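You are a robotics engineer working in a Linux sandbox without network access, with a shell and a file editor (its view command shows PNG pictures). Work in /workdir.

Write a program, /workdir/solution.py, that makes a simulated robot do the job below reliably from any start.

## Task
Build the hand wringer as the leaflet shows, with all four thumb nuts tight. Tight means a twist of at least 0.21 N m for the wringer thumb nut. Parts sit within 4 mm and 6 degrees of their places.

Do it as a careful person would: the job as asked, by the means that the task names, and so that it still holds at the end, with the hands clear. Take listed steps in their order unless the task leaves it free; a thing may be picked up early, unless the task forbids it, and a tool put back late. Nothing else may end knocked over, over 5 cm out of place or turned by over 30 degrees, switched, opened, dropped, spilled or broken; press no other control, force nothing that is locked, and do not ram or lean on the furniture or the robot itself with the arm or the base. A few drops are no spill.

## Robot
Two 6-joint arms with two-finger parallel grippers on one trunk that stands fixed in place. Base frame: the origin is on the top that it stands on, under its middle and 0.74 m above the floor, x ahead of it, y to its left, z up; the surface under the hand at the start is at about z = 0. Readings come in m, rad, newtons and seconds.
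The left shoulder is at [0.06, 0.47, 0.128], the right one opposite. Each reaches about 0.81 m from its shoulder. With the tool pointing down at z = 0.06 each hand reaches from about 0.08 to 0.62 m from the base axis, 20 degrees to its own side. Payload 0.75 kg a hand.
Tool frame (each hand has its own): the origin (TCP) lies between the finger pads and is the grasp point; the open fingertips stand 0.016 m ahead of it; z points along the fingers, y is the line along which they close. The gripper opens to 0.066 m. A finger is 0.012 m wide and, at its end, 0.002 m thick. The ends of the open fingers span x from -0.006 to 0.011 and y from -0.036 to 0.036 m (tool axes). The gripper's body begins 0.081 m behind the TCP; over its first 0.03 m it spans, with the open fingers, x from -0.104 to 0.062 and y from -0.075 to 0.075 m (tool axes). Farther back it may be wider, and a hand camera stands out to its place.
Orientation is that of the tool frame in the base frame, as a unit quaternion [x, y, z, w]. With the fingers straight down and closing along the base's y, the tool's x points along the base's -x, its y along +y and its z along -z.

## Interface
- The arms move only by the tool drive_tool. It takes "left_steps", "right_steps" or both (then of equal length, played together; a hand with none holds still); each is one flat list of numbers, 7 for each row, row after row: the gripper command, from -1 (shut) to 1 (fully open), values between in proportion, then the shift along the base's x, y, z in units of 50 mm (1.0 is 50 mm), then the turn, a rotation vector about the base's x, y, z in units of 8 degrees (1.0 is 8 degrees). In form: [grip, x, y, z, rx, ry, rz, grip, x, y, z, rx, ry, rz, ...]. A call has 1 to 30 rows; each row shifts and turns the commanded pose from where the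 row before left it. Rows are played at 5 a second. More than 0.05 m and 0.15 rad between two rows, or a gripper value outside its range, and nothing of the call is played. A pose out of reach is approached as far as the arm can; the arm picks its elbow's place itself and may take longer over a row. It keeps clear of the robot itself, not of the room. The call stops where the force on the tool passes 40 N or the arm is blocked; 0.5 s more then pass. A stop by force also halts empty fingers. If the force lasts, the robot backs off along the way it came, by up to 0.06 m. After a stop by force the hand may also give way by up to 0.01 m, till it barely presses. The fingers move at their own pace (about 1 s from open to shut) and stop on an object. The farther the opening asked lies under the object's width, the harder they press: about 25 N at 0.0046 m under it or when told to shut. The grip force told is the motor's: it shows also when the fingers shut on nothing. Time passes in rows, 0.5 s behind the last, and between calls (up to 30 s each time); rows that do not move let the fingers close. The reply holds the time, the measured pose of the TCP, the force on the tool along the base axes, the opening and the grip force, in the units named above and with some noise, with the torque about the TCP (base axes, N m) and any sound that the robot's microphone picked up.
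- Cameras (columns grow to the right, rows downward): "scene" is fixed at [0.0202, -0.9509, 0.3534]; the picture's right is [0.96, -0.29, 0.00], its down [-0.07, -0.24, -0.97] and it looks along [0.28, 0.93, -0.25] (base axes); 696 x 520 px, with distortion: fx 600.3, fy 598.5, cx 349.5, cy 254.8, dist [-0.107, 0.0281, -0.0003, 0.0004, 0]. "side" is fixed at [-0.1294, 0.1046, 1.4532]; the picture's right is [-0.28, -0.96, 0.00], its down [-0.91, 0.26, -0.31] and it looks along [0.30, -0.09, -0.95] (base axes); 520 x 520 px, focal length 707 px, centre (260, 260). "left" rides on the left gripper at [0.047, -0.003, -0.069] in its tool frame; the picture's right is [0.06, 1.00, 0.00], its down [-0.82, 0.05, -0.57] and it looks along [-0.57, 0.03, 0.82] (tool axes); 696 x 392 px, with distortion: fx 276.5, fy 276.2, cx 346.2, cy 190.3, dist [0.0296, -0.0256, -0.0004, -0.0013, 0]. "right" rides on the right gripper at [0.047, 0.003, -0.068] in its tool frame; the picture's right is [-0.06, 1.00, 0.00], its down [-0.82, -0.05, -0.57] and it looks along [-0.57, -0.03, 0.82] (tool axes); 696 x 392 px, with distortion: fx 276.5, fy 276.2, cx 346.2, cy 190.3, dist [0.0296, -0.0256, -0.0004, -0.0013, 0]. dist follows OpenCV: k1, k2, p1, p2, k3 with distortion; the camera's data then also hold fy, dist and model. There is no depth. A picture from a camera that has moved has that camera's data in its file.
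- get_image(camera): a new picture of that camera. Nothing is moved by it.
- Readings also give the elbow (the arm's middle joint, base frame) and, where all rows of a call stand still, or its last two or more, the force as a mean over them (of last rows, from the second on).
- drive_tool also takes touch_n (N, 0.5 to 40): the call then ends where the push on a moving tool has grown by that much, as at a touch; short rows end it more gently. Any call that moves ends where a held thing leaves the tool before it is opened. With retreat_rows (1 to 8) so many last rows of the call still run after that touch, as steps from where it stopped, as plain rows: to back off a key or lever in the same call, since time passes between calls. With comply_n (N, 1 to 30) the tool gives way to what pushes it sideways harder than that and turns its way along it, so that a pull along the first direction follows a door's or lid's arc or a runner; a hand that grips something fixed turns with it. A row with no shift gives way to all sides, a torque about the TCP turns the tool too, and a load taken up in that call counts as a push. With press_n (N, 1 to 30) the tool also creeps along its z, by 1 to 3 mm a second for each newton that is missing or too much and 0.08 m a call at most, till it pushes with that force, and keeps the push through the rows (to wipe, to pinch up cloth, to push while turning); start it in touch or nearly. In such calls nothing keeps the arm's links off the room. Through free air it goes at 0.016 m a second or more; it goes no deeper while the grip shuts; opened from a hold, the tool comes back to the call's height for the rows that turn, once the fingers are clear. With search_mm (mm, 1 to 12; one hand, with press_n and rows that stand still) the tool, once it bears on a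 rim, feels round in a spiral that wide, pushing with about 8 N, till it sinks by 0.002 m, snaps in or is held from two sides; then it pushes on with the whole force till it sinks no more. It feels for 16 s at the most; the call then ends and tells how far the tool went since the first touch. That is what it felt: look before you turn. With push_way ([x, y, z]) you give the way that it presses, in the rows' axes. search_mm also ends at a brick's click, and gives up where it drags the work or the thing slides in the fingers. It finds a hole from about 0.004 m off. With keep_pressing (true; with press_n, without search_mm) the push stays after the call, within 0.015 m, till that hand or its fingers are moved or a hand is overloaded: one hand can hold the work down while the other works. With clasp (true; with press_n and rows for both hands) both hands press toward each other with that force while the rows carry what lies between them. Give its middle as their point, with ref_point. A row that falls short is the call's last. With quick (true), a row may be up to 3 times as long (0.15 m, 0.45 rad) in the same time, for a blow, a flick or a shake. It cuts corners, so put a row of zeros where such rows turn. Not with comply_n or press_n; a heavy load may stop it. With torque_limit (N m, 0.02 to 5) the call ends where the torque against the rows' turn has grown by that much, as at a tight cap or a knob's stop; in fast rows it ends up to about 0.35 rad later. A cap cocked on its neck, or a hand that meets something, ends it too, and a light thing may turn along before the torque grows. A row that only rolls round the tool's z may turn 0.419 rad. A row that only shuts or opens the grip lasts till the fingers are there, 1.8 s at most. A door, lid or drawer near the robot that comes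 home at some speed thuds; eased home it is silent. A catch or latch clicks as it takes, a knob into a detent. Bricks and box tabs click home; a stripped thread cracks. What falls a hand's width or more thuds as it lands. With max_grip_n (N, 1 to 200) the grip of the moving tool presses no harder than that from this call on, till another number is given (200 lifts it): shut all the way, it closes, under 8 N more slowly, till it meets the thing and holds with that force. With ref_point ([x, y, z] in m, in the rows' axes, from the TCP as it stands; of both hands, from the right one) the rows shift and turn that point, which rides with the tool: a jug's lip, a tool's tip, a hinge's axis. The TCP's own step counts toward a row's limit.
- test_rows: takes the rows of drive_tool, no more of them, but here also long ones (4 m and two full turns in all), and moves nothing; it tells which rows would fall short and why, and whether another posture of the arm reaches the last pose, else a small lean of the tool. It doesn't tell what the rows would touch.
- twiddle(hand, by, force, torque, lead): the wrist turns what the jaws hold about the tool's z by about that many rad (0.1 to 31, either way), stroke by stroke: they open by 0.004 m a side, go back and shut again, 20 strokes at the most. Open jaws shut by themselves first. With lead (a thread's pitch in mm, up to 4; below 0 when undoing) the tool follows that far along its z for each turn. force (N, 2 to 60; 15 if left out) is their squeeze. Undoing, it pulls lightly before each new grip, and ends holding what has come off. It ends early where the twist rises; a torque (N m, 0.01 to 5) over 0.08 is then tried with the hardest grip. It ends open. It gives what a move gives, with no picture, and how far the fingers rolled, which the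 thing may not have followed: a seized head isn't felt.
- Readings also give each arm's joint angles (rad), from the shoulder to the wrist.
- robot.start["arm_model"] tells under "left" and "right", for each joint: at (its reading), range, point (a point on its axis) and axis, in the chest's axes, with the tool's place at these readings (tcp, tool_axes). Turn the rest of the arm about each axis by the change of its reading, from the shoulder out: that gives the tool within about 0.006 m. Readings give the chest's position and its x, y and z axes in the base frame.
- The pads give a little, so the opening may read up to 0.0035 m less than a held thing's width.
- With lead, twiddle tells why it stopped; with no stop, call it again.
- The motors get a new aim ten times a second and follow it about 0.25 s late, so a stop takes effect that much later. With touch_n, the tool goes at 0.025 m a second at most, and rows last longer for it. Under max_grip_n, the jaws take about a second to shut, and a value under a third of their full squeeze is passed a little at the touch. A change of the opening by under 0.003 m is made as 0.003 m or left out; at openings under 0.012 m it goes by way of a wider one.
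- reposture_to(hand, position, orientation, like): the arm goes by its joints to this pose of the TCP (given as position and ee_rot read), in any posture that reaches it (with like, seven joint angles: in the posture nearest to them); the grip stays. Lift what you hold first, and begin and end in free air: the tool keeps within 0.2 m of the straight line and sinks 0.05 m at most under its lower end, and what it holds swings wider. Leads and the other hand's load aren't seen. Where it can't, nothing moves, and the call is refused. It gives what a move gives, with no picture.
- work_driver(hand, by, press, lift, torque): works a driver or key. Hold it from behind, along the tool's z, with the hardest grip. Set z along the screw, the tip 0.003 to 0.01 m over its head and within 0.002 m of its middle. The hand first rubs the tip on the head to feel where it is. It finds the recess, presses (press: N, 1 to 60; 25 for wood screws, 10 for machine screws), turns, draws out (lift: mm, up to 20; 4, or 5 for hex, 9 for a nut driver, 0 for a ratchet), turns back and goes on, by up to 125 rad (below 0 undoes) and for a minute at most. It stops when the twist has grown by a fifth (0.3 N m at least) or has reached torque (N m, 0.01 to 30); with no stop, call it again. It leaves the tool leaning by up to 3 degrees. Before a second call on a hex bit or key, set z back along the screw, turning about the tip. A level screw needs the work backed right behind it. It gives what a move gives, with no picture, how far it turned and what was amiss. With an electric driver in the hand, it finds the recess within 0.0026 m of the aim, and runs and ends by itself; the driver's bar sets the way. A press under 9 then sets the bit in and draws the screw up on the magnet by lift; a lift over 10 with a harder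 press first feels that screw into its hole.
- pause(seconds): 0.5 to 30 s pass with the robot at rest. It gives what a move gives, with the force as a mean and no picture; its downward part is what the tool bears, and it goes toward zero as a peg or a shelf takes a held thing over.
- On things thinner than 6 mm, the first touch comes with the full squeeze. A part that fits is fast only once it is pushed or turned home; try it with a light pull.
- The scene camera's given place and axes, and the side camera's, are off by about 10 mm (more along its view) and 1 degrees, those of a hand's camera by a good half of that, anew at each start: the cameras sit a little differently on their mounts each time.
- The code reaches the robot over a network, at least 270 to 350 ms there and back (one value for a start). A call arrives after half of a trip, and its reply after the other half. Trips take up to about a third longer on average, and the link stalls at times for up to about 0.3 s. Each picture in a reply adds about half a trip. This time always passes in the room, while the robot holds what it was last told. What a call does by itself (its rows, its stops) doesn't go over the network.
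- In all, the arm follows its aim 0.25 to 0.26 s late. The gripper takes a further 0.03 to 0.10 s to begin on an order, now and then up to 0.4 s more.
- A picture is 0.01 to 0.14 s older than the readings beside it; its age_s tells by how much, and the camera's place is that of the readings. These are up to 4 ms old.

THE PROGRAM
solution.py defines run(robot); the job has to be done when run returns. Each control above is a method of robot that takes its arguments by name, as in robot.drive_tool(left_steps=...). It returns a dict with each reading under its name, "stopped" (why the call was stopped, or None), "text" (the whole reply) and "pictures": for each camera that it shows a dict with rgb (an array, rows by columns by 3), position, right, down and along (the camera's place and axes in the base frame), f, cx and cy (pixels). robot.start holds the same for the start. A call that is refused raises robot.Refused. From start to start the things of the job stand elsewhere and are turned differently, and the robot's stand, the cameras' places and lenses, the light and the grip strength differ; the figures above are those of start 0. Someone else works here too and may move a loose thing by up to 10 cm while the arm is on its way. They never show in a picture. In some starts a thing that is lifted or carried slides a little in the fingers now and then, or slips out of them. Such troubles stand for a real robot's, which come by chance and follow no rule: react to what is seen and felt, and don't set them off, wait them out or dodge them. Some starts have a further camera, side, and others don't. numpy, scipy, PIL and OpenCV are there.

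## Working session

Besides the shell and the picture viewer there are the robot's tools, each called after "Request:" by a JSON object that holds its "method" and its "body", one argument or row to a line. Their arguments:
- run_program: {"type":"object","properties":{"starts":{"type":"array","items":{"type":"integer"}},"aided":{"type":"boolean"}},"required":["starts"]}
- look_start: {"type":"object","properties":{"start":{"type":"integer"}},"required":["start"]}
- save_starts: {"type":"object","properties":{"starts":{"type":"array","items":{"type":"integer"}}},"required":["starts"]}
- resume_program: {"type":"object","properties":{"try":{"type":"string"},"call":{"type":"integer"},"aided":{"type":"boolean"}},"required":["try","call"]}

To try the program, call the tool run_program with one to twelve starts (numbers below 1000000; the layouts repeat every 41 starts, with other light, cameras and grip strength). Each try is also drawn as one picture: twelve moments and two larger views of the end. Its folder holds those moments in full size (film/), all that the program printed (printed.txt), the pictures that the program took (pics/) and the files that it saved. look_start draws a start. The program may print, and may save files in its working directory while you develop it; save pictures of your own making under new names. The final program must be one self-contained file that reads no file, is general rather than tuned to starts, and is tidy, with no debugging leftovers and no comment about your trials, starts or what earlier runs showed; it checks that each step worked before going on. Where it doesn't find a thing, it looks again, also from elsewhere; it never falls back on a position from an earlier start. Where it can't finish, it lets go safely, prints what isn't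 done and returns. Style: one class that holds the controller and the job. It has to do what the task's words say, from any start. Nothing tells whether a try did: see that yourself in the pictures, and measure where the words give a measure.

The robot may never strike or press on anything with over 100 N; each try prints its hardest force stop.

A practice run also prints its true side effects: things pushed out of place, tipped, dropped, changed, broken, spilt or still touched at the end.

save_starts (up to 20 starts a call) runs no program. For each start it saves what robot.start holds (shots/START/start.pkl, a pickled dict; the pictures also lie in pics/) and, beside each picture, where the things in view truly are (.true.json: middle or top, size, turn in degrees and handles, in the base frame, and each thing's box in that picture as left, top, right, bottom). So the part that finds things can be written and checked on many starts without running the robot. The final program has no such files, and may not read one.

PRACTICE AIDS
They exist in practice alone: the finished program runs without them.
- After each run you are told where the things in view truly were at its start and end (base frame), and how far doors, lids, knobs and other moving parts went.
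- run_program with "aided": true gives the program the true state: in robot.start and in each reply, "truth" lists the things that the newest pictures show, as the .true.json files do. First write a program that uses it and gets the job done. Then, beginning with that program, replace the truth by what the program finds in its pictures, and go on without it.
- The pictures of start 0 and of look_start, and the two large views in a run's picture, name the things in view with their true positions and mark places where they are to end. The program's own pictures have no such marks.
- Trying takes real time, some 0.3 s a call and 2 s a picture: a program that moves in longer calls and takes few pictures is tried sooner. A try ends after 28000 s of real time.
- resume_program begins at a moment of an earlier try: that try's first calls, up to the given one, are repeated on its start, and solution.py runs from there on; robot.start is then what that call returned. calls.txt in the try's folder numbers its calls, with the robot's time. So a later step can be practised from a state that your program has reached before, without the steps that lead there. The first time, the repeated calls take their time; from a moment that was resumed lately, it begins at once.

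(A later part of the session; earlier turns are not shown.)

Request:
{"method": "run_program", "body": {
  "starts": [2,7,13,15,18,19,24,25,29,34]
}}

```text
start 2: the program ran to its end; ended at 166 s after 89 calls; force stops 0; side effects: none; picture: runs/010_start2/film.png
truly, at the start (base frame, m): drip pan middle [0.218, 0.026, 0.018], turned 61.0 degrees; drive roller middle [0.327, 0.327, 0.05], turned -90.0 degrees; pressure roller middle [0.247, 0.34, 0.05], turned -90.0 degrees; tall bearing block middle [0.527, -0.24, 0.028], turned 82.0 degrees; short bearing block middle [0.336, -0.387, 0.018], turned -171.0 degrees; tall bearing block middle [0.436, -0.109, 0.029], turned -98.0 degrees; short bearing block middle [0.39, -0.291, 0.019], turned -178.0 degrees; wringer yoke middle [0.445, 0.401, 0.019], turned 84.0 degrees; rubber buffer middle [0.358, -0.117, 0.019], turned 6.0 degrees; rubber buffer middle [0.448, -0.362, 0.019], turned -147.0 degrees; rubber buffer middle [0.376, -0.173, 0.019], turned -175.0 degrees; rubber buffer middle [0.195, -0.345, 0.019], turned 135.0 degrees; wringer thumb nut middle [0.192, -0.183, 0.017], turned -107.0 degrees; wringer thumb nut middle [0.266, -0.357, 0.017], turned 120.0 degrees; wringer thumb nut middle [0.284, -0.11, 0.017], turned -104.0 degrees; wringer thumb nut middle [0.435, -0.263, 0.017], turned 148.0 degrees
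truly, at the end (base frame, m): drip pan middle [0.218, 0.026, 0.018], turned 61.0 degrees; drive roller middle [0.327, 0.327, 0.05], turned -90.0 degrees; pressure roller middle [0.247, 0.34, 0.05], turned -90.0 degrees; tall bearing block middle [0.527, -0.24, 0.028], turned 82.0 degrees; short bearing block middle [0.336, -0.387, 0.018], turned -171.0 degrees; tall bearing block middle [0.436, -0.109, 0.029], turned -98.0 degrees; short bearing block middle [0.39, -0.291, 0.019], turned -178.0 degrees; wringer yoke middle [0.445, 0.401, 0.019], turned 84.0 degrees; rubber buffer middle [0.358, -0.117, 0.019], turned 6.0 degrees; rubber buffer middle [0.448, -0.362, 0.019], turned -147.0 degrees; rubber buffer middle [0.376, -0.173, 0.019], turned -175.0 degrees; rubber buffer middle [0.195, -0.345, 0.019], turned 135.0 degrees; wringer thumb nut middle [0.192, -0.183, 0.017], turned -107.0 degrees; wringer thumb nut middle [0.266, -0.357, 0.017], turned 120.0 degrees; wringer thumb nut middle [0.284, -0.11, 0.017], turned -104.0 degrees; wringer thumb nut middle [0.435, -0.263, 0.017], turned 148.0 degrees

start 7: the program ran to its end; ended at 178 s after 88 calls; force stops 0; side effects: pressed on wall north with the arm or base; picture: runs/010_start7/film.png
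truly, at the start (base frame, m): drip pan middle [0.233, 0.008, 0.018], turned 135.0 degrees; drive roller middle [0.327, 0.277, 0.05], turned -90.0 degrees; pressure roller middle [0.247, 0.29, 0.05], turned -90.0 degrees; tall bearing block middle [0.413, -0.261, 0.029], turned 70.0 degrees; short bearing block middle [0.254, -0.394, 0.019], turned -68.0 degrees; tall bearing block middle [0.508, -0.456, 0.01], turned 121.0 degrees; short bearing block middle [0.511, -0.312, 0.019], turned -84.0 degrees; wringer yoke middle [0.523, 0.3, 0.019], turned -163.0 degrees; rubber buffer middle [0.44, -0.143, 0.019], turned 82.0 degrees; rubber buffer middle [0.299, -0.132, 0.019], turned 105.0 degrees; rubber buffer middle [0.166, -0.249, 0.008], turned -87.0 degrees; rubber buffer middle [0.174, -0.36, 0.008], turned -86.0 degrees; wringer thumb nut middle [0.44, -0.315, 0.017], turned 167.0 degrees; wringer thumb nut middle [0.179, -0.146, 0.012], turned -79.0 degrees; wringer thumb nut middle [0.33, -0.286, 0.017], turned 104.0 degrees; wringer thumb nut middle [0.33, -0.402, 0.017], turned -54.0 degrees
truly, at the end (base frame, m): drip pan middle [0.233, 0.008, 0.018], turned 135.0 degrees; drive roller middle [0.327, 0.277, 0.05], turned -90.0 degrees; pressure roller middle [0.247, 0.29, 0.05], turned -90.0 degrees; tall bearing block middle [0.413, -0.261, 0.029], turned 70.0 degrees; short bearing block middle [0.254, -0.394, 0.019], turned -68.0 degrees; tall bearing block middle [0.508, -0.456, 0.01], turned 121.0 degrees; short bearing block middle [0.511, -0.312, 0.019], turned -84.0 degrees; wringer yoke middle [0.523, 0.3, 0.019], turned -163.0 degrees; rubber buffer middle [0.44, -0.143, 0.019], turned 82.0 degrees; rubber buffer middle [0.299, -0.132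, 0.019], turned 105.0 degrees; rubber buffer middle [0.166, -0.249, 0.008], turned -87.0 degrees; rubber buffer middle [0.174, -0.36, 0.008], turned -86.0 degrees; wringer thumb nut middle [0.44, -0.315, 0.017], turned 167.0 degrees; wringer thumb nut middle [0.179, -0.146, 0.012], turned -79.0 degrees; wringer thumb nut middle [0.33, -0.286, 0.017], turned 104.0 degrees; wringer thumb nut middle [0.33, -0.402, 0.017], turned -54.0 degrees

start 13: the program crashed; ended at 87 s after 35 calls; force stops 0; side effects: none; picture: runs/010_start13/film.png
truly, at the start (base frame, m): drip pan middle [0.216, 0.051, 0.018], turned -177.0 degrees; drive roller middle [0.327, 0.277, 0.05], turned -90.0 degrees; pressure roller middle [0.247, 0.29, 0.05], turned -90.0 degrees; tall bearing block middle [0.196, -0.172, 0.029], turned 46.0 degrees; short bearing block middle [0.445, -0.437, 0.018], turned 19.0 degrees; tall bearing block middle [0.46, -0.292, 0.029], turned 88.0 degrees; short bearing block middle [0.384, -0.358, 0.019], turned -10.0 degrees; wringer yoke middle [0.448, 0.28, 0.019], turned -90.0 degrees; rubber buffer middle [0.296, -0.44, 0.01], turned 33.0 degrees; rubber buffer middle [0.269, -0.114, 0.019], turned -14.0 degrees; rubber buffer middle [0.323, -0.133, 0.019], turned 162.0 degrees; rubber buffer middle [0.296, -0.061, 0.019], turned -115.0 degrees; wringer thumb nut middle [0.219, -0.438, 0.012], turned 46.0 degrees; wringer thumb nut middle [0.2, -0.083, 0.017], turned 31.0 degrees; wringer thumb nut middle [0.526, -0.359, 0.012], turned -94.0 degrees; wringer thumb nut middle [0.172, -0.346, 0.014], turned 91.0 degrees
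truly, at the end (base frame, m): drip pan middle [0.216, 0.051, 0.018], turned -177.0 degrees; drive roller middle [0.327, 0.277, 0.05], turned -90.0 degrees; pressure roller middle [0.247, 0.29, 0.05], turned -90.0 degrees; tall bearing block middle [0.196, -0.172, 0.029], turned 46.0 degrees; short bearing block middle [0.445, -0.437, 0.018], turned 19.0 degrees; tall bearing block middle [0.46, -0.292, 0.029], turned 88.0 degrees; short bearing block middle [0.384, -0.358, 0.019], turned -10.0 degrees; wringer yoke middle [0.448, 0.28, 0.019], turned -90.0 degrees; rubber buffer middle [0.296, -0.44, 0.01], turned 33.0 degrees; rubber buffer middle [0.269, -0.114, 0.019], turned -14.0 degrees; rubber buffer middle [0.323, -0.133, 0.019], turned 162.0 degrees; rubber buffer middle [0.296, -0.061, 0.019], turned -115.0 degrees; wringer thumb nut middle [0.219, -0.438, 0.012], turned 46.0 degrees; wringer thumb nut middle [0.2, -0.083, 0.017], turned 31.0 degrees; wringer thumb nut middle [0.526, -0.359, 0.012], turned -94.0 degrees; wringer thumb nut middle [0.172, -0.346, 0.014], turned 91.0 degrees
Traceback (most recent call last):
  File "solution.py", line 14, in run
    w.look_at(A,patch_around(carry(w.station,(x,y*A.side,.01)),.09),.29)
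    ~~~~~~~~~^^^^^^^^^^^^^^^^^^^^^^^^^^^^^^^^^^^^^^^^^^^^^^^^^^^^^^^^^^^
  File "/workdir/src/y_job.py", line 143, in look_at
    self.travel(arm, islice((joints for joints in viewpoints(arm, points, distance, np.array(direction, float))
    ~~~~~~~~~~~^^^^^^^^^^^^^^^^^^^^^^^^^^^^^^^^^^^^^^^^^^^^^^^^^^^^^^^^^^^^^^^^^^^^^^^^^^^^^^^^^^^^^^^^^^^^^^^^
  File "/workdir/src/y_job.py", line 106, in travel
    return self.follow(arm, [joints for start, end in zip([arm.joints] + route, route)
           ~~~~~~~~~~~^^^^^^^^^^^^^^^^^^^^^^^^^^^^^^^^^^^^^^^^^^^^^^^^^^^^^^^^^^^^^^^^
  File "/workdir/dev.py", line 11, in follow
    super().follow(arm,path,trust,**o)
    ~~~~~~~~~~~~~~^^^^^^^^^^^^^^^^^^^^
  File "/workdir/src/y_job.py", line 60, in follow
    raise Setback(f'the {arm.hand} arm was stopped: {reply["stopped"]}')
vis.Setback: the left arm was stopped: stopped in row 7 (left hand): the arm was blocked (upper arm on something outside); the commanded pose is now the measured one

start 15: the program ran to its end; ended at 183 s after 89 calls; force stops 0; side effects: none; picture: runs/010_start15/film.png
truly, at the start (base frame, m): drip pan middle [0.221, -0.077, 0.018], turned 158.0 degrees; drive roller middle [0.327, 0.277, 0.05], turned -90.0 degrees; pressure roller middle [0.247, 0.29, 0.05], turned -90.0 degrees; tall bearing block middle [0.383, -0.468, 0.01], turned -75.0 degrees; short bearing block middle [0.314, -0.238, 0.019], turned 146.0 degrees; tall bearing block middle [0.438, -0.31, 0.029], turned -90.0 degrees; short bearing block middle [0.477, -0.433, 0.018], turned -14.0 degrees; wringer yoke middle [0.466, 0.377, 0.019], turned 66.0 degrees; rubber buffer middle [0.291, -0.369, 0.019], turned -142.0 degrees; rubber buffer middle [0.504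, -0.163, 0.019], turned -77.0 degrees; rubber buffer middle [0.236, -0.409, 0.019], turned -52.0 degrees; rubber buffer middle [0.468, -0.152, 0.019], turned 169.0 degrees; wringer thumb nut middle [0.23, -0.208, 0.017], turned 102.0 degrees; wringer thumb nut middle [0.266, -0.312, 0.017], turned -94.0 degrees; wringer thumb nut middle [0.181, -0.316, 0.013], turned -104.0 degrees; wringer thumb nut middle [0.359, -0.324, 0.017], turned 35.0 degrees
truly, at the end (base frame, m): drip pan middle [0.221, -0.077, 0.018], turned 158.0 degrees; drive roller middle [0.327, 0.277, 0.05], turned -90.0 degrees; pressure roller middle [0.247, 0.29, 0.05], turned -90.0 degrees; tall bearing block middle [0.383, -0.468, 0.01], turned -75.0 degrees; short bearing block middle [0.314, -0.238, 0.019], turned 146.0 degrees; tall bearing block middle [0.438, -0.31, 0.029], turned -90.0 degrees; short bearing block middle [0.477, -0.433, 0.018], turned -14.0 degrees; wringer yoke middle [0.466, 0.377, 0.019], turned 66.0 degrees; rubber buffer middle [0.291, -0.369, 0.019], turned -142.0 degrees; rubber buffer middle [0.504, -0.163, 0.019], turned -77.0 degrees; rubber buffer middle [0.236, -0.409, 0.019], turned -52.0 degrees; rubber buffer middle [0.468, -0.152, 0.019], turned 169.0 degrees; wringer thumb nut middle [0.23, -0.208, 0.017], turned 102.0 degrees; wringer thumb nut middle [0.266, -0.312, 0.017], turned -94.0 degrees; wringer thumb nut middle [0.181, -0.316, 0.013], turned -104.0 degrees; wringer thumb nut middle [0.359, -0.324, 0.017], turned 35.0 degrees

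start 18: the program ran to its end; ended at 181 s after 89 calls; force stops 0; side effects: none; picture: runs/010_start18/film.png
truly, at the start (base frame, m): drip pan middle [0.228, -0.011, 0.018], turned 6.0 degrees; drive roller middle [0.327, 0.277, 0.05], turned -90.0 degrees; pressure roller middle [0.247, 0.29, 0.05], turned -90.0 degrees; tall bearing block middle [0.15, -0.131, 0.01], turned -98.0 degrees; short bearing block middle [0.496, -0.428, 0.019], turned -94.0 degrees; tall bearing block middle [0.158, -0.268, 0.01], turned -167.0 degrees; short bearing block middle [0.513, -0.322, 0.019], turned 77.0 degrees; wringer yoke middle [0.448, 0.28, 0.019], turned -90.0 degrees; rubber buffer middle [0.363, -0.293, 0.019], turned 129.0 degrees; rubber buffer middle [0.451, -0.236, 0.019], turned 66.0 degrees; rubber buffer middle [0.201, -0.333, 0.019], turned 114.0 degrees; rubber buffer middle [0.491, -0.264, 0.019], turned 163.0 degrees; wringer thumb nut middle [0.295, -0.352, 0.017], turned -25.0 degrees; wringer thumb nut middle [0.412, -0.483, 0.008], turned 139.0 degrees; wringer thumb nut middle [0.393, -0.194, 0.017], turned -136.0 degrees; wringer thumb nut middle [0.225, -0.419, 0.017], turned 103.0 degrees
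truly, at the end (base frame, m): drip pan middle [0.228, -0.011, 0.018], turned 6.0 degrees; drive roller middle [0.327, 0.277, 0.05], turned -90.0 degrees; pressure roller middle [0.247, 0.29, 0.05], turned -90.0 degrees; tall bearing block middle [0.15, -0.131, 0.01], turned -98.0 degrees; short bearing block middle [0.496, -0.428, 0.019], turned -94.0 degrees; tall bearing block middle [0.158, -0.268, 0.01], turned -167.0 degrees; short bearing block middle [0.513, -0.322, 0.019], turned 77.0 degrees; wringer yoke middle [0.448, 0.28, 0.019], turned -90.0 degrees; rubber buffer middle [0.363, -0.293, 0.019], turned 129.0 degrees; rubber buffer middle [0.451, -0.236, 0.019], turned 66.0 degrees; rubber buffer middle [0.201, -0.333, 0.019], turned 114.0 degrees; rubber buffer middle [0.491, -0.264, 0.019], turned 163.0 degrees; wringer thumb nut middle [0.295, -0.352, 0.017], turned -25.0 degrees; wringer thumb nut middle [0.412, -0.483, 0.008], turned 139.0 degrees; wringer thumb nut middle [0.393, -0.194, 0.017], turned -136.0 degrees; wringer thumb nut middle [0.225, -0.419, 0.017], turned 103.0 degrees

start 19: the program ran to its end; ended at 178 s after 90 calls; force stops 0; side effects: none; picture: runs/010_start19/film.png
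truly, at the start (base frame, m): drip pan middle [0.217, 0.021, 0.018], turned 54.0 degrees; drive roller middle [0.327, 0.277, 0.05], turned -90.0 degrees; pressure roller middle [0.247, 0.29, 0.05], turned -90.0 degrees; tall bearing block middle [0.422, -0.209, 0.029], turned 76.0 degrees; short bearing block middle [0.162, -0.163, 0.01], turned -175.0 degrees; tall bearing block middle [0.492, -0.229, 0.029], turned -173.0 degrees; short bearing block middle [0.49, -0.376, 0.019], turned 85.0 degrees; wringer yoke middle [0.448, 0.28, 0.019], turned -90.0 degrees; rubber buffer middle [0.322, -0.402, 0.019], turned 88.0 degrees; rubber buffer middle [0.426, -0.353, 0.019], turned 3.0 degrees; rubber buffer middle [0.253, -0.407, 0.019], turned 3.0 degrees; rubber buffer middle [0.178, -0.376, 0.01], turned 79.0 degrees; wringer thumb nut middle [0.336, -0.163, 0.017], turned -112.0 degrees; wringer thumb nut middle [0.374, -0.312, 0.017], turned 16.0 degrees; wringer thumb nut middle [0.386, -0.437, 0.013], turned 70.0 degrees; wringer thumb nut middle [0.194, -0.444, 0.014], turned -1.0 degrees
truly, at the end (base frame, m): drip pan middle [0.217, 0.021, 0.018], turned 54.0 degrees; drive roller middle [0.327, 0.277, 0.05], turned -90.0 degrees; pressure roller middle [0.247, 0.29, 0.05], turned -90.0 degrees; tall bearing block middle [0.422, -0.209, 0.029], turned 76.0 degrees; short bearing block middle [0.162, -0.163, 0.01], turned -175.0 degrees; tall bearing block middle [0.492, -0.229, 0.029], turned -173.0 degrees; short bearing block middle [0.49, -0.376, 0.019], turned 85.0 degrees; wringer yoke middle [0.448, 0.28, 0.019], turned -90.0 degrees; rubber buffer middle [0.322, -0.402, 0.019], turned 88.0 degrees; rubber buffer middle [0.426, -0.353,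 0.019], turned 3.0 degrees; rubber buffer middle [0.253, -0.407, 0.019], turned 3.0 degrees; rubber buffer middle [0.178, -0.376, 0.01], turned 79.0 degrees; wringer thumb nut middle [0.336, -0.163, 0.017], turned -112.0 degrees; wringer thumb nut middle [0.374, -0.312, 0.017], turned 16.0 degrees; wringer thumb nut middle [0.386, -0.437, 0.013], turned 70.0 degrees; wringer thumb nut middle [0.194, -0.444, 0.014], turned -1.0 degrees

start 24: the program ran to its end; ended at 173 s after 89 calls; force stops 0; side effects: none; picture: runs/010_start24/film.png
truly, at the start (base frame, m): drip pan middle [0.185, -0.1, 0.017], turned 176.0 degrees; drive roller middle [0.327, 0.277, 0.05], turned -90.0 degrees; pressure roller middle [0.247, 0.29, 0.05], turned -90.0 degrees; tall bearing block middle [0.438, -0.436, 0.028], turned 2.0 degrees; short bearing block middle [0.486, -0.233, 0.019], turned -91.0 degrees; tall bearing block middle [0.39, -0.302, 0.029], turned 106.0 degrees; short bearing block middle [0.307, -0.376, 0.019], turned -6.0 degrees; wringer yoke middle [0.447, 0.369, 0.019], turned -81.0 degrees; rubber buffer middle [0.24, -0.409, 0.019], turned -28.0 degrees; rubber buffer middle [0.206, -0.314, 0.019], turned 90.0 degrees; rubber buffer middle [0.361, -0.352, 0.019], turned 58.0 degrees; rubber buffer middle [0.531, -0.364, 0.008], turned -84.0 degrees; wringer thumb nut middle [0.469, -0.169, 0.017], turned -147.0 degrees; wringer thumb nut middle [0.527, -0.321, 0.011], turned 17.0 degrees; wringer thumb nut middle [0.179, -0.188, 0.012], turned -101.0 degrees; wringer thumb nut middle [0.502, -0.44, 0.01], turned -177.0 degrees
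truly, at the end (base frame, m): drip pan middle [0.185, -0.1, 0.017], turned 176.0 degrees; drive roller middle [0.327, 0.277, 0.05], turned -90.0 degrees; pressure roller middle [0.247, 0.29, 0.05], turned -90.0 degrees; tall bearing block middle [0.438, -0.436, 0.028], turned 2.0 degrees; short bearing block middle [0.486, -0.233, 0.019], turned -91.0 degrees; tall bearing block middle [0.39, -0.302, 0.029], turned 106.0 degrees; short bearing block middle [0.307, -0.376, 0.019], turned -6.0 degrees; wringer yoke middle [0.447, 0.369, 0.019], turned -81.0 degrees; rubber buffer middle [0.24, -0.409, 0.019], turned -28.0 degrees; rubber buffer middle [0.206, -0.314, 0.019], turned 90.0 degrees; rubber buffer middle [0.361, -0.352, 0.019], turned 58.0 degrees; rubber buffer middle [0.531, -0.364, 0.008], turned -84.0 degrees; wringer thumb nut middle [0.469, -0.169, 0.017], turned -147.0 degrees; wringer thumb nut middle [0.527, -0.321, 0.011], turned 17.0 degrees; wringer thumb nut middle [0.179, -0.188, 0.012], turned -101.0 degrees; wringer thumb nut middle [0.502, -0.44, 0.01], turned -177.0 degrees

start 25: the program ran to its end; ended at 172 s after 89 calls; force stops 0; side effects: none; picture: runs/010_start25/film.png
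truly, at the start (base frame, m): drip pan middle [0.189, 0.018, 0.018], turned -115.0 degrees; drive roller middle [0.327, 0.227, 0.05], turned -90.0 degrees; pressure roller middle [0.247, 0.24, 0.05], turned -90.0 degrees; tall bearing block middle [0.177, -0.324, 0.027], turned 41.0 degrees; short bearing block middle [0.185, -0.214, 0.019], turned -38.0 degrees; tall bearing block middle [0.475, -0.508, 0.01], turned -170.0 degrees; short bearing block middle [0.402, -0.398, 0.019], turned 93.0 degrees; wringer yoke middle [0.498, 0.25, 0.019], turned -174.0 degrees; rubber buffer middle [0.192, -0.466, 0.019], turned 165.0 degrees; rubber buffer middle [0.333, -0.105, 0.019], turned 69.0 degrees; rubber buffer middle [0.267, -0.276, 0.019], turned 6.0 degrees; rubber buffer middle [0.167, -0.152, 0.008], turned 95.0 degrees; wringer thumb nut middle [0.296, 0.031, 0.017], turned -143.0 degrees; wringer thumb nut middle [0.337, -0.476, 0.017], turned -138.0 degrees; wringer thumb nut middle [0.512, -0.376, 0.017], turned -108.0 degrees; wringer thumb nut middle [0.248, -0.449, 0.017], turned -120.0 degrees
truly, at the end (base frame, m): drip pan middle [0.189, 0.018, 0.018], turned -115.0 degrees; drive roller middle [0.327, 0.227, 0.05], turned -90.0 degrees; pressure roller middle [0.247, 0.24, 0.05], turned -90.0 degrees; tall bearing block middle [0.177, -0.324, 0.027], turned 41.0 degrees; short bearing block middle [0.185, -0.214, 0.019], turned -38.0 degrees; tall bearing block middle [0.475, -0.508, 0.01], turned -170.0 degrees; short bearing block middle [0.402, -0.398, 0.019], turned 93.0 degrees; wringer yoke middle [0.498, 0.25, 0.019], turned -174.0 degrees; rubber buffer middle [0.192, -0.466, 0.019], turned 165.0 degrees; rubber buffer middle [0.333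, -0.105, 0.019], turned 69.0 degrees; rubber buffer middle [0.267, -0.276, 0.019], turned 6.0 degrees; rubber buffer middle [0.167, -0.152, 0.008], turned 95.0 degrees; wringer thumb nut middle [0.296, 0.031, 0.017], turned -143.0 degrees; wringer thumb nut middle [0.337, -0.476, 0.017], turned -138.0 degrees; wringer thumb nut middle [0.512, -0.376, 0.017], turned -108.0 degrees; wringer thumb nut middle [0.248, -0.449, 0.017], turned -120.0 degrees

start 29: the program ran to its end; ended at 175 s after 88 calls; force stops 0; side effects: none; picture: runs/010_start29/film.png
truly, at the start (base frame, m): drip pan middle [0.263, 0.0, 0.018], turned -90.0 degrees; drive roller middle [0.327, 0.277, 0.05], turned -90.0 degrees; pressure roller middle [0.247, 0.29, 0.05], turned -90.0 degrees; tall bearing block middle [0.451, -0.241, 0.029], turned -123.0 degrees; short bearing block middle [0.405, -0.434, 0.018], turned 1.0 degrees; tall bearing block middle [0.552, -0.337, 0.01], turned -123.0 degrees; short bearing block middle [0.222, -0.427, 0.019], turned 147.0 degrees; wringer yoke middle [0.514, 0.333, 0.019], turned -15.0 degrees; rubber buffer middle [0.231, 0.124, 0.019], turned 158.0 degrees; rubber buffer middle [0.295, -0.125, 0.019], turned -153.0 degrees; rubber buffer middle [0.368, -0.381, 0.019], turned -64.0 degrees; rubber buffer middle [0.297, -0.176, 0.019], turned -1.0 degrees; wringer thumb nut middle [0.22, -0.143, 0.017], turned -104.0 degrees; wringer thumb nut middle [0.199, -0.219, 0.017], turned 178.0 degrees; wringer thumb nut middle [0.38, -0.278, 0.017], turned -115.0 degrees; wringer thumb nut middle [0.18, -0.281, 0.012], turned 5.0 degrees
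truly, at the end (base frame, m): drip pan middle [0.263, 0.0, 0.018], turned -90.0 degrees; drive roller middle [0.327, 0.277, 0.05], turned -90.0 degrees; pressure roller middle [0.247, 0.29, 0.05], turned -90.0 degrees; tall bearing block middle [0.451, -0.241, 0.029], turned -123.0 degrees; short bearing block middle [0.405, -0.434, 0.018], turned 1.0 degrees; tall bearing block middle [0.552, -0.337, 0.01], turned -123.0 degrees; short bearing block middle [0.222, -0.427, 0.019], turned 147.0 degrees; wringer yoke middle [0.514, 0.333, 0.019], turned -15.0 degrees; rubber buffer middle [0.231, 0.124, 0.019], turned 158.0 degrees; rubber buffer middle [0.295, -0.125, 0.019], turned -153.0 degrees; rubber buffer middle [0.368, -0.381, 0.019], turned -64.0 degrees; rubber buffer middle [0.297, -0.176, 0.019], turned -1.0 degrees; wringer thumb nut middle [0.22, -0.143, 0.017], turned -104.0 degrees; wringer thumb nut middle [0.199, -0.219, 0.017], turned 178.0 degrees; wringer thumb nut middle [0.38, -0.278, 0.017], turned -115.0 degrees; wringer thumb nut middle [0.18, -0.281, 0.012], turned 5.0 degrees

start 34: the program ran to its end; ended at 186 s after 89 calls; force stops 0; side effects: none; picture: runs/010_start34/film.png
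truly, at the start (base frame, m): drip pan middle [0.195, 0.022, 0.018], turned 22.0 degrees; drive roller middle [0.327, 0.277, 0.05], turned -90.0 degrees; pressure roller middle [0.247, 0.29, 0.05], turned -90.0 degrees; tall bearing block middle [0.384, -0.438, 0.028], turned 154.0 degrees; short bearing block middle [0.4, -0.287, 0.019], turned -107.0 degrees; tall bearing block middle [0.272, -0.135, 0.029], turned 98.0 degrees; short bearing block middle [0.477, -0.395, 0.019], turned -109.0 degrees; wringer yoke middle [0.518, 0.383, 0.019], turned 135.0 degrees; rubber buffer middle [0.217, -0.381, 0.019], turned 30.0 degrees; rubber buffer middle [0.271, -0.387, 0.019], turned -3.0 degrees; rubber buffer middle [0.359, -0.365, 0.019], turned -131.0 degrees; rubber buffer middle [0.505, -0.208, 0.019], turned -148.0 degrees; wringer thumb nut middle [0.173, -0.12, 0.014], turned -87.0 degrees; wringer thumb nut middle [0.252, -0.209, 0.017], turned -23.0 degrees; wringer thumb nut middle [0.301, -0.314, 0.017], turned 119.0 degrees; wringer thumb nut middle [0.192, -0.295, 0.017], turned -50.0 degrees
truly, at the end (base frame, m): drip pan middle [0.195, 0.022, 0.018], turned 22.0 degrees; drive roller middle [0.327, 0.277, 0.05], turned -90.0 degrees; pressure roller middle [0.247, 0.29, 0.05], turned -90.0 degrees; tall bearing block middle [0.384, -0.438, 0.028], turned 154.0 degrees; short bearing block middle [0.4, -0.287, 0.019], turned -107.0 degrees; tall bearing block middle [0.272, -0.135, 0.029], turned 98.0 degrees; short bearing block middle [0.477, -0.395, 0.019], turned -109.0 degrees; wringer yoke middle [0.518, 0.383, 0.019], turned 135.0 degrees; rubber buffer middle [0.217, -0.381, 0.019], turned 30.0 degrees; rubber buffer middle [0.271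, -0.387, 0.019], turned -3.0 degrees; rubber buffer middle [0.359, -0.365, 0.019], turned -131.0 degrees; rubber buffer middle [0.505, -0.208, 0.019], turned -148.0 degrees; wringer thumb nut middle [0.173, -0.12, 0.014], turned -87.0 degrees; wringer thumb nut middle [0.252, -0.209, 0.017], turned -23.0 degrees; wringer thumb nut middle [0.301, -0.314, 0.017], turned 119.0 degrees; wringer thumb nut middle [0.192, -0.295, 0.017], turned -50.0 degrees
```

```bash
cd /workdir; wc -l src/*.py; ls runs | tail -30
```

```text
   72 src/a_geom.py
  131 src/b_shape.py
  141 src/c_pic.py
   66 src/d_arm.py
   42 src/e_fingers.py
   61 src/f_calib.py
   48 src/g_search.py
  122 src/h_parts.py
   85 src/i_room.py
  109 src/j_plan.py
   24 src/k_find.py
  178 src/y_job.py
 1079 total
005_start19
005_start2
005_start24
005_start25
005_start29
005_start3
005_start33
005_start4
005_start7
006_start0
006_start1
006_start2
006_start3
007_start0
007_start1
007_start2
008_start1
008_start2
009_start4
009_start8
010_start13
010_start15
010_start18
010_start19
010_start2
010_start24
010_start25
010_start29
010_start34
010_start7
```

```bash
cd /workdir; cat src/a_geom.py src/b_shape.py src/c_pic.py
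```

```text
"""Builds the hand wringer with two arms, guided by the cameras on the hands."""
from functools import cache
from itertools import islice, product
from types import SimpleNamespace as Record

import cv2
import numpy as np
from scipy.optimize import least_squares
from scipy.spatial.transform import Rotation

MM = 0.001
X, Y, Z = np.eye(3)
MAT_TOP = 9 * MM
MOVING_JOINTS = [0, 1, 3, 4, 5, 6]


# ---------------------------------------------------------------- rigid motions

def turn(rotvec):
    return cv2.Rodrigues(np.asarray(rotvec, float))[0]


def rotvec_of(matrix):
    return Rotation.from_matrix(matrix[..., :3, :3]).as_rotvec()


def frame(origin=(0, 0, 0), axes=np.eye(3)):
    """One pose, or many where origins or axes come as arrays."""
    pose = np.zeros(np.broadcast_shapes(np.shape(origin)[:-1], np.shape(axes)[:-2]) + (4, 4))
    pose[..., :3, :3], pose[..., :3, 3], pose[..., 3, 3] = axes, origin, 1
    return pose


def inverse(pose):
    return frame(-pose[:3, :3].T @ pose[:3, 3], pose[:3, :3].T)


def carry(pose, points):
    return np.asarray(points) @ pose[:3, :3].T + pose[:3, 3]


def nudged(pose, step):
    """The pose shifted by step[:3] and turned about its own origin by step[3:], both in the outer axes."""
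    return frame(pose[:3, 3] + step[:3], turn(step[3:]) @ pose[:3, :3])


def step_between(start, end):
    return np.concatenate([end[..., :3, 3] - start[..., :3, 3],
                           rotvec_of(end[..., :3, :3] @ np.swapaxes(start[..., :3, :3], -1, -2))], -1)


def unit(vector):
    return vector / (np.linalg.norm(vector, axis=-1, keepdims=True) + 1e-12)


def yawed(degrees):
    return turn(Z * np.radians(degrees))


def heading(vector):
    return np.degrees(np.arctan2(vector[1], vector[0]))


def angle_between(a, b):
    return np.degrees(np.arccos(np.clip(unit(a) @ unit(b), -1, 1)))


def swing(a, b):
    """The smallest rotation that takes direction a to direction b."""
    return turn(unit(np.cross(a, b)) * np.radians(angle_between(a, b)))


# ---------------------------------------------------------------- shapes made of boxes and cylinders

def inside(shape, points):
    hit = np.zeros(len(points), bool)
    for low, high in shape.boxes:
        hit |= np.all((points > low) & (points < high), axis=1)
    for centre, axis, radius, half in shape.cylinders:
        offset = points - centre
        hit |= (abs(offset[:, axis]) < half) & ((offset ** 2).sum(1) - offset[:, axis] ** 2 < radius ** 2)
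    return hit


def make_shape(boxes=(), cylinders=(), holes=(), spacing=3.0):
    """A solid with sample points on its creases; all measures are given in mm.

    A box is (x0, x1, y0, y1, z0, z1), a cylinder (centre, axis, radius, length), a hole's mouth (centre, axis, radius).
    """
    shape = Record(boxes=[np.array(b, float).reshape(3, 2).T * MM for b in boxes],
                   cylinders=[(np.array(c) * MM, a, r * MM, n * MM / 2) for c, a, r, n in cylinders],
                   spacing=spacing * MM)
    eye, samples = np.eye(3), []

    def add_circle(centre, axis, radius, is_hole):
        count = max(16, int(2 * np.pi * radius / shape.spacing * (1.5 if is_hole else 1)))
        angle = (np.arange(count)[:, None] + 0.5) * 2 * np.pi / count
        out = np.cos(angle) * eye[axis - 2] + np.sin(angle) * eye[axis - 1]
        samples.append((centre + radius * out, np.cross(eye[axis], out), out, np.full(count, is_hole)))

    for corners in shape.boxes:
        for axis in range(3):
            length = corners[1, axis] - corners[0, axis]
            count = max(2, int(round(length / shape.spacing)))
            for i, j in np.ndindex(2, 2):
                points = np.empty((count, 3))
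                points[:, axis] = corners[0, axis] + length * (np.arange(count) + 0.5) / count
                points[:, axis - 2], points[:, axis - 1] = corners[i, axis - 2], corners[j, axis - 1]
                samples.append((points, np.tile(eye[axis], (count, 1)), np.tile(eye[axis - 1], (count, 1)),
                                np.zeros(count, bool)))
    for centre, axis, radius, half in shape.cylinders:
        for side in (-1, 1):
            add_circle(centre + side * half * eye[axis], axis, radius, False)
    for centre, axis, radius in holes:
        add_circle(np.array(centre) * MM, axis, radius * MM, True)
    points, along, across, is_hole = (np.concatenate(part) for part in zip(*samples))
    solid = sum(inside(shape, points + 0.1 * MM * (i * across + j * np.cross(along, across))).astype(int)
                for i in (-1, 1) for j in (-1, 1))
    keep = is_hole | (solid % 2 == 1)
    shape.points, shape.along, shape.is_hole = points[keep], along[keep], is_hole[keep]
    shape.low, shape.high, shape.hulls = points.min(0), points.max(0), hull_points(shape)
    shape.corners = np.concatenate(shape.hulls)
    return shape


def blocked(shape, points, eye, grow=-0.15 * MM):
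    """Which sight lines from the points to the eye pass through the shape (all in the shape's frame)."""
    ray = eye - points
    ray = np.where(abs(ray) < 1e-9, 1e-9, ray)
    hit = np.zeros(len(points), bool)
    for low, high in shape.boxes:
        a, b = (low - grow - points) / ray, (high + grow - points) / ray
        hit |= np.maximum(np.minimum(a, b).max(1), 0) < np.minimum(np.maximum(a, b).min(1), 1)
    for centre, axis, radius, half in shape.cylinders:
        offset, flat = points - centre, [axis - 2, axis - 1]
        a, b = (-half - grow - offset[:, axis]) / ray[:, axis], (half + grow - offset[:, axis]) / ray[:, axis]
        square = (ray[:, flat] ** 2).sum(1)
        middle = -(ray[:, flat] * offset[:, flat]).sum(1) / square
        spread = middle ** 2 - ((offset[:, flat] ** 2).sum(1) - (radius + grow) ** 2) / square
        root = np.sqrt(np.maximum(spread, 0))
        enter = np.maximum(np.maximum(np.minimum(a, b), middle - root), 0)
        hit |= (spread > 0) & (enter < np.minimum(np.minimum(np.maximum(a, b), middle + root), 1))
    return hit


def edge_samples(shape, eye):
    """Creases and cylinder outlines as seen from the eye: points, directions, and which lie on a hole's mouth."""
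    points, along = [shape.points], [shape.along]
    for centre, axis, radius, half in shape.cylinders:
        direction = np.eye(3)[axis]
        toward = (eye - centre) * (1 - direction)
        cosine = min(1.0, radius / max(np.linalg.norm(toward), 1e-9))
        count = max(2, int(round(2 * half / shape.spacing)))
        line = centre + direction * half * (2 * (np.arange(count)[:, None] + 0.5) / count - 1)
        for side in (-1, 1):
            out = cosine * unit(toward) + side * np.sqrt(1 - cosine ** 2) * np.cross(direction, unit(toward))
            points.append(line + radius * out)
            along.append(np.tile(direction, (count, 1)))
    points = np.concatenate(points)
    return points, np.concatenate(along), np.r_[shape.is_hole, np.zeros(len(points) - len(shape.points), bool)]


def distance_to(shape, points):
    """The distance of points from the shape's surface; negative inside."""
    def combined(gaps):
        return np.linalg.norm(np.maximum(gaps, 0), axis=-1) + np.minimum(gaps.max(-1), 0)

    found = [combined(np.maximum(low - points, points - high)) for low, high in shape.boxes]
    for centre, axis, radius, half in shape.cylinders:
        offset = points - centre
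        found.append(combined(np.stack([np.hypot(offset[..., axis - 2], offset[..., axis - 1]) - radius,
                                        abs(offset[..., axis]) - half], -1)))
    return np.min(found, axis=0)


def hull_points(shape):
    """For each box and cylinder of a shape, points that span it."""
    angle = np.arange(16)[:, None] * np.pi / 8
    hulls = [np.array([corners[pick, range(3)] for pick in np.ndindex(2, 2, 2)]) for corners in shape.boxes]
    for centre, axis, radius, half in shape.cylinders:
        ring = centre + radius * (np.cos(angle) * np.eye(3)[axis - 2] + np.sin(angle) * np.eye(3)[axis - 1])
        hulls.append(np.r_[ring - half * np.eye(3)[axis], ring + half * np.eye(3)[axis]])
    return hulls


def surface_points(shape, spacing):
    """Points spread over the whole surface of a shape."""
    def spread(low, high):
        return np.linspace(low, high, int(np.ceil((high - low) / spacing)) + 1)

    found = []
    for low, high in shape.boxes:
        grid = np.stack(np.meshgrid(*map(spread, low, high)), -1).reshape(-1, 3)
        found.append(grid[np.any((grid == low) | (grid == high), axis=1)])
    for centre, axis, radius, half in shape.cylinders:
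        rings = [(radius, level) for level in spread(-half, half)]
        for size, level in rings + [(size, end) for size in spread(0, radius)[:-1] for end in (-half, half)]:
            angle = np.linspace(0, 2 * np.pi, int(7 * size / spacing) + 4, endpoint=False)[:, None]
            found.append(centre + np.roll(np.c_[0 * angle + level, size * np.cos(angle), size * np.sin(angle)], axis, 1))
    points = np.concatenate(found)
    return points[distance_to(shape, points) > -0.1 * MM]


# ---------------------------------------------------------------- pictures

def make_view(picture):
    """A picture without lens distortion, with the camera's stated pose (x right, y down, z ahead)."""
    focal = np.array([picture['f'], picture.get('fy', picture['f'])])
    centre = np.array([picture['cx'], picture['cy']], float)
    matrix = np.array([[focal[0], 0, centre[0]], [0, focal[1], centre[1]], [0, 0, 1]])
    rgb = np.asarray(picture['rgb'], np.float32)
    size = rgb.shape[1::-1]
    maps = cv2.initUndistortRectifyMap(matrix, np.array(picture.get('dist', [0.0] * 5), float), None, matrix, size,
                                       cv2.CV_32FC1)
    rgb = np.clip(cv2.remap(rgb, *maps, cv2.INTER_CUBIC, borderMode=cv2.BORDER_REPLICATE), 0, 255)
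    framed = (maps[0] > 1) & (maps[0] < size[0] - 2) & (maps[1] > 1) & (maps[1] < size[1] - 2)
    u, _, v = np.linalg.svd(np.c_[picture['right'], picture['down'], picture['along']])
    return Record(rgb=cv2.GaussianBlur(rgb, (0, 0), 0.6), focal=focal, centre=centre, framed=framed, usable=framed,
                  pose=frame(picture['position'], u @ v))


def project(view, points):
    seen = carry(inverse(view.pose), points)
    return seen[..., :2] / np.maximum(seen[..., 2:], 1e-3) * view.focal + view.centre


def sight(view, pixels):
    """The directions that the pixels look along."""
    flat = (np.asarray(pixels, float) - view.centre) / view.focal
    return np.concatenate([flat, np.ones(flat.shape[:-1] + (1,))], -1) @ view.pose[:3, :3].T


def point_at_height(view, pixels, height):
    ray = sight(view, pixels)
    return view.pose[:3, 3] + ray * (height - view.pose[2, 3]) / np.minimum(ray[..., 2:], -1e-3)


def sample(image, pixels):
    flat = np.asarray(pixels, np.float32).reshape(-1, 2)
    padded = np.zeros((-(-len(flat) // 256) * 256 or 256, 2), np.float32)
    padded[:len(flat)] = flat
    values = cv2.remap(image, padded.reshape(-1, 256, 2), None, cv2.INTER_LINEAR, borderMode=cv2.BORDER_REPLICATE)
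    return values.reshape(len(padded), -1)[:len(flat)].reshape(np.shape(pixels)[:-1] + image.shape[2:])


def is_usable(view, pixels):
    column, row = np.round(pixels).astype(int).T
    height, width = view.usable.shape
    within = (column >= 0) & (column < width) & (row >= 0) & (row < height)
    return within & view.usable[np.clip(row, 0, height - 1), np.clip(column, 0, width - 1)]


def silhouette(view, shape, pose, corner=(0, 0), size=None):
    """Which pixels the shape covers, in a window of the picture."""
    mask = np.zeros(view.usable.shape if size is None else size[::-1], np.uint8)
    for hull in shape.hulls:
        pixels = np.clip(project(view, carry(pose, hull)) - corner, -4000, 4000)
        cv2.fillConvexPoly(mask, cv2.convexHull(np.round(pixels * 8).astype(np.int32)), 1, cv2.LINE_8, 3)
    return mask


def visible_edges(view, shape, pose, covers=()):
    """The edge samples of a shape that show in a view, where other things (with shape and pose) may cover them."""
    eye = carry(inverse(pose), view.pose[:3, 3])
    points, along, is_hole = edge_samples(shape, eye)
    facing = ~blocked(shape, points, eye)
    placed = carry(pose, points)
    ahead = (placed - view.pose[:3, 3]) @ view.pose[:3, 2] > 0.02
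    index = np.flatnonzero(facing & ahead & is_usable(view, project(view, placed)))
    for cover in covers:
        back = inverse(cover.pose)
        index = index[~blocked(cover.shape, carry(back, placed[index]), carry(back, view.pose[:3, 3]), 0.7 * MM)]
    pixels = project(view, placed[index])
    run = project(view, carry(pose, points[index] + along[index] * 0.1 * MM)) - pixels
    extent = np.linalg.norm(run, axis=1) * shape.spacing / (0.1 * MM)
    return Record(index=index, points=points[index], pixels=pixels, normals=unit(run)[:, ::-1] * (1, -1),
                  weights=np.clip(extent / 4, 0.05, 1), is_hole=is_hole[index], share=len(index) / max(1, facing.sum()))


def contrast(change, level):
    """How marked a change of colour is at a given colour; a change of tint counts more than one of shade."""
    level = level + 12
    power = (level ** 2).sum(-1)
    shade = (change * level).sum(-1) / power
    return np.sqrt(shade ** 2 + 2.5 ** 2 * ((change - shade[..., None] * level) ** 2).sum(-1) / power), np.sqrt(power)


def find_edges(view, edges, reach):
    """For each edge sample the three likeliest edges in the picture: their offsets along the normal and strengths."""
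    offsets = np.arange(-reach - 1, reach + 1.01, 0.5)
    line = edges.pixels[:, None] + offsets[None, :, None] * edges.normals[:, None]
    aside = edges.normals[:, None, ::-1] * (1.2, -1.2)
    colours = sum(sample(view.rgb, line + k * aside) for k in (-1, 0, 1)) / 3
    strength, level = contrast(colours[:, 2:] - colours[:, :-2], colours[:, 1:-1])
    sharpness = strength * level
    before, here, after, offsets = sharpness[:, :-2], sharpness[:, 1:-1], sharpness[:, 2:], offsets[2:-2]
    peaks = np.where((here > before) & (here >= after), strength[:, 1:-1], 0)
    exact = offsets + 0.25 * (before - after) / np.minimum(before - 2 * here + after, -1e-9)
    best = np.argsort(-peaks * np.exp(-0.5 * (offsets / reach) ** 2), axis=1)[:, :3]
    strength = np.take_along_axis(peaks, best, 1)
    edges.offsets = np.where(strength > 0, np.take_along_axis(exact, best, 1), 99)
    edges.strengths = strength ** 2 / (strength ** 2 + 0.05 ** 2)
    return edges


def edge_misfit(view, edges, pose, spread):
    """How far each sample at this pose lies from its likeliest edge, how much that counts, and its slopes by the pose."""
    placed = carry(pose, edges.points)
    seen = carry(inverse(view.pose), placed)
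    moved = ((project(view, placed) - edges.pixels) * edges.normals).sum(1)
    gaps = edges.offsets - moved[:, None]
    likely = edges.strengths / (1 + (gaps / spread) ** 2) ** 2
    pick = np.arange(len(gaps)), likely.argmax(1)
    scaled = edges.normals * view.focal / seen[:, 2:]
    slope = np.c_[scaled, -(scaled * seen[:, :2]).sum(1) / seen[:, 2]] @ view.pose[:3, :3].T
    return gaps[pick], likely[pick] * edges.weights, np.c_[slope, np.cross(placed - pose[:3, 3], slope)]


def firmness(shift_mm, turn_degrees, axes=np.eye(3)):
    """How firmly a pose is believed, from its likely errors along and about the given axes."""
    spread = np.r_[np.broadcast_to(shift_mm, 3) * MM, np.radians(np.broadcast_to(turn_degrees, 3))]
    basis = np.kron(np.eye(2), axes)
    return basis @ np.diag(spread ** -2.0) @ basis.T


def fit_pose(view, shape, pose, belief, covers=(), reach=6, believed=None):
    """Moves a shape till its edges lie on those of the picture, starting within reach pixels of them."""
    believed = pose if believed is None else believed
    stages = [(r, max(0.7, r / 2.5 - 0.2)) for r in (16, 11, 8, 5, 3.5, 2.5, 2) if r <= max(reach, 2.5)]
    for width, spread in stages:
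        edges = visible_edges(view, shape, pose, covers)
        if len(edges.index) < 8:
            return Record(pose=pose, firmness=np.zeros((6, 6)), support=0.0, evidence=0.0, share=0.0)
        find_edges(view, edges, width)
        for _ in range(3):
            gaps, weights, slopes = edge_misfit(view, edges, pose, spread)
            weighted = slopes.T * weights * 0.5 / spread ** 2
            pose = nudged(pose, np.linalg.solve(weighted @ slopes + belief,
                                                weighted @ gaps + belief @ step_between(pose, believed)))
    matched = edge_misfit(view, edges, pose, 1.5)[1].sum()
    return Record(pose=pose, firmness=weighted @ slopes, support=matched / edges.weights.sum(),
                  evidence=matched - 0.3 * edges.weights.sum(), share=edges.share)
```

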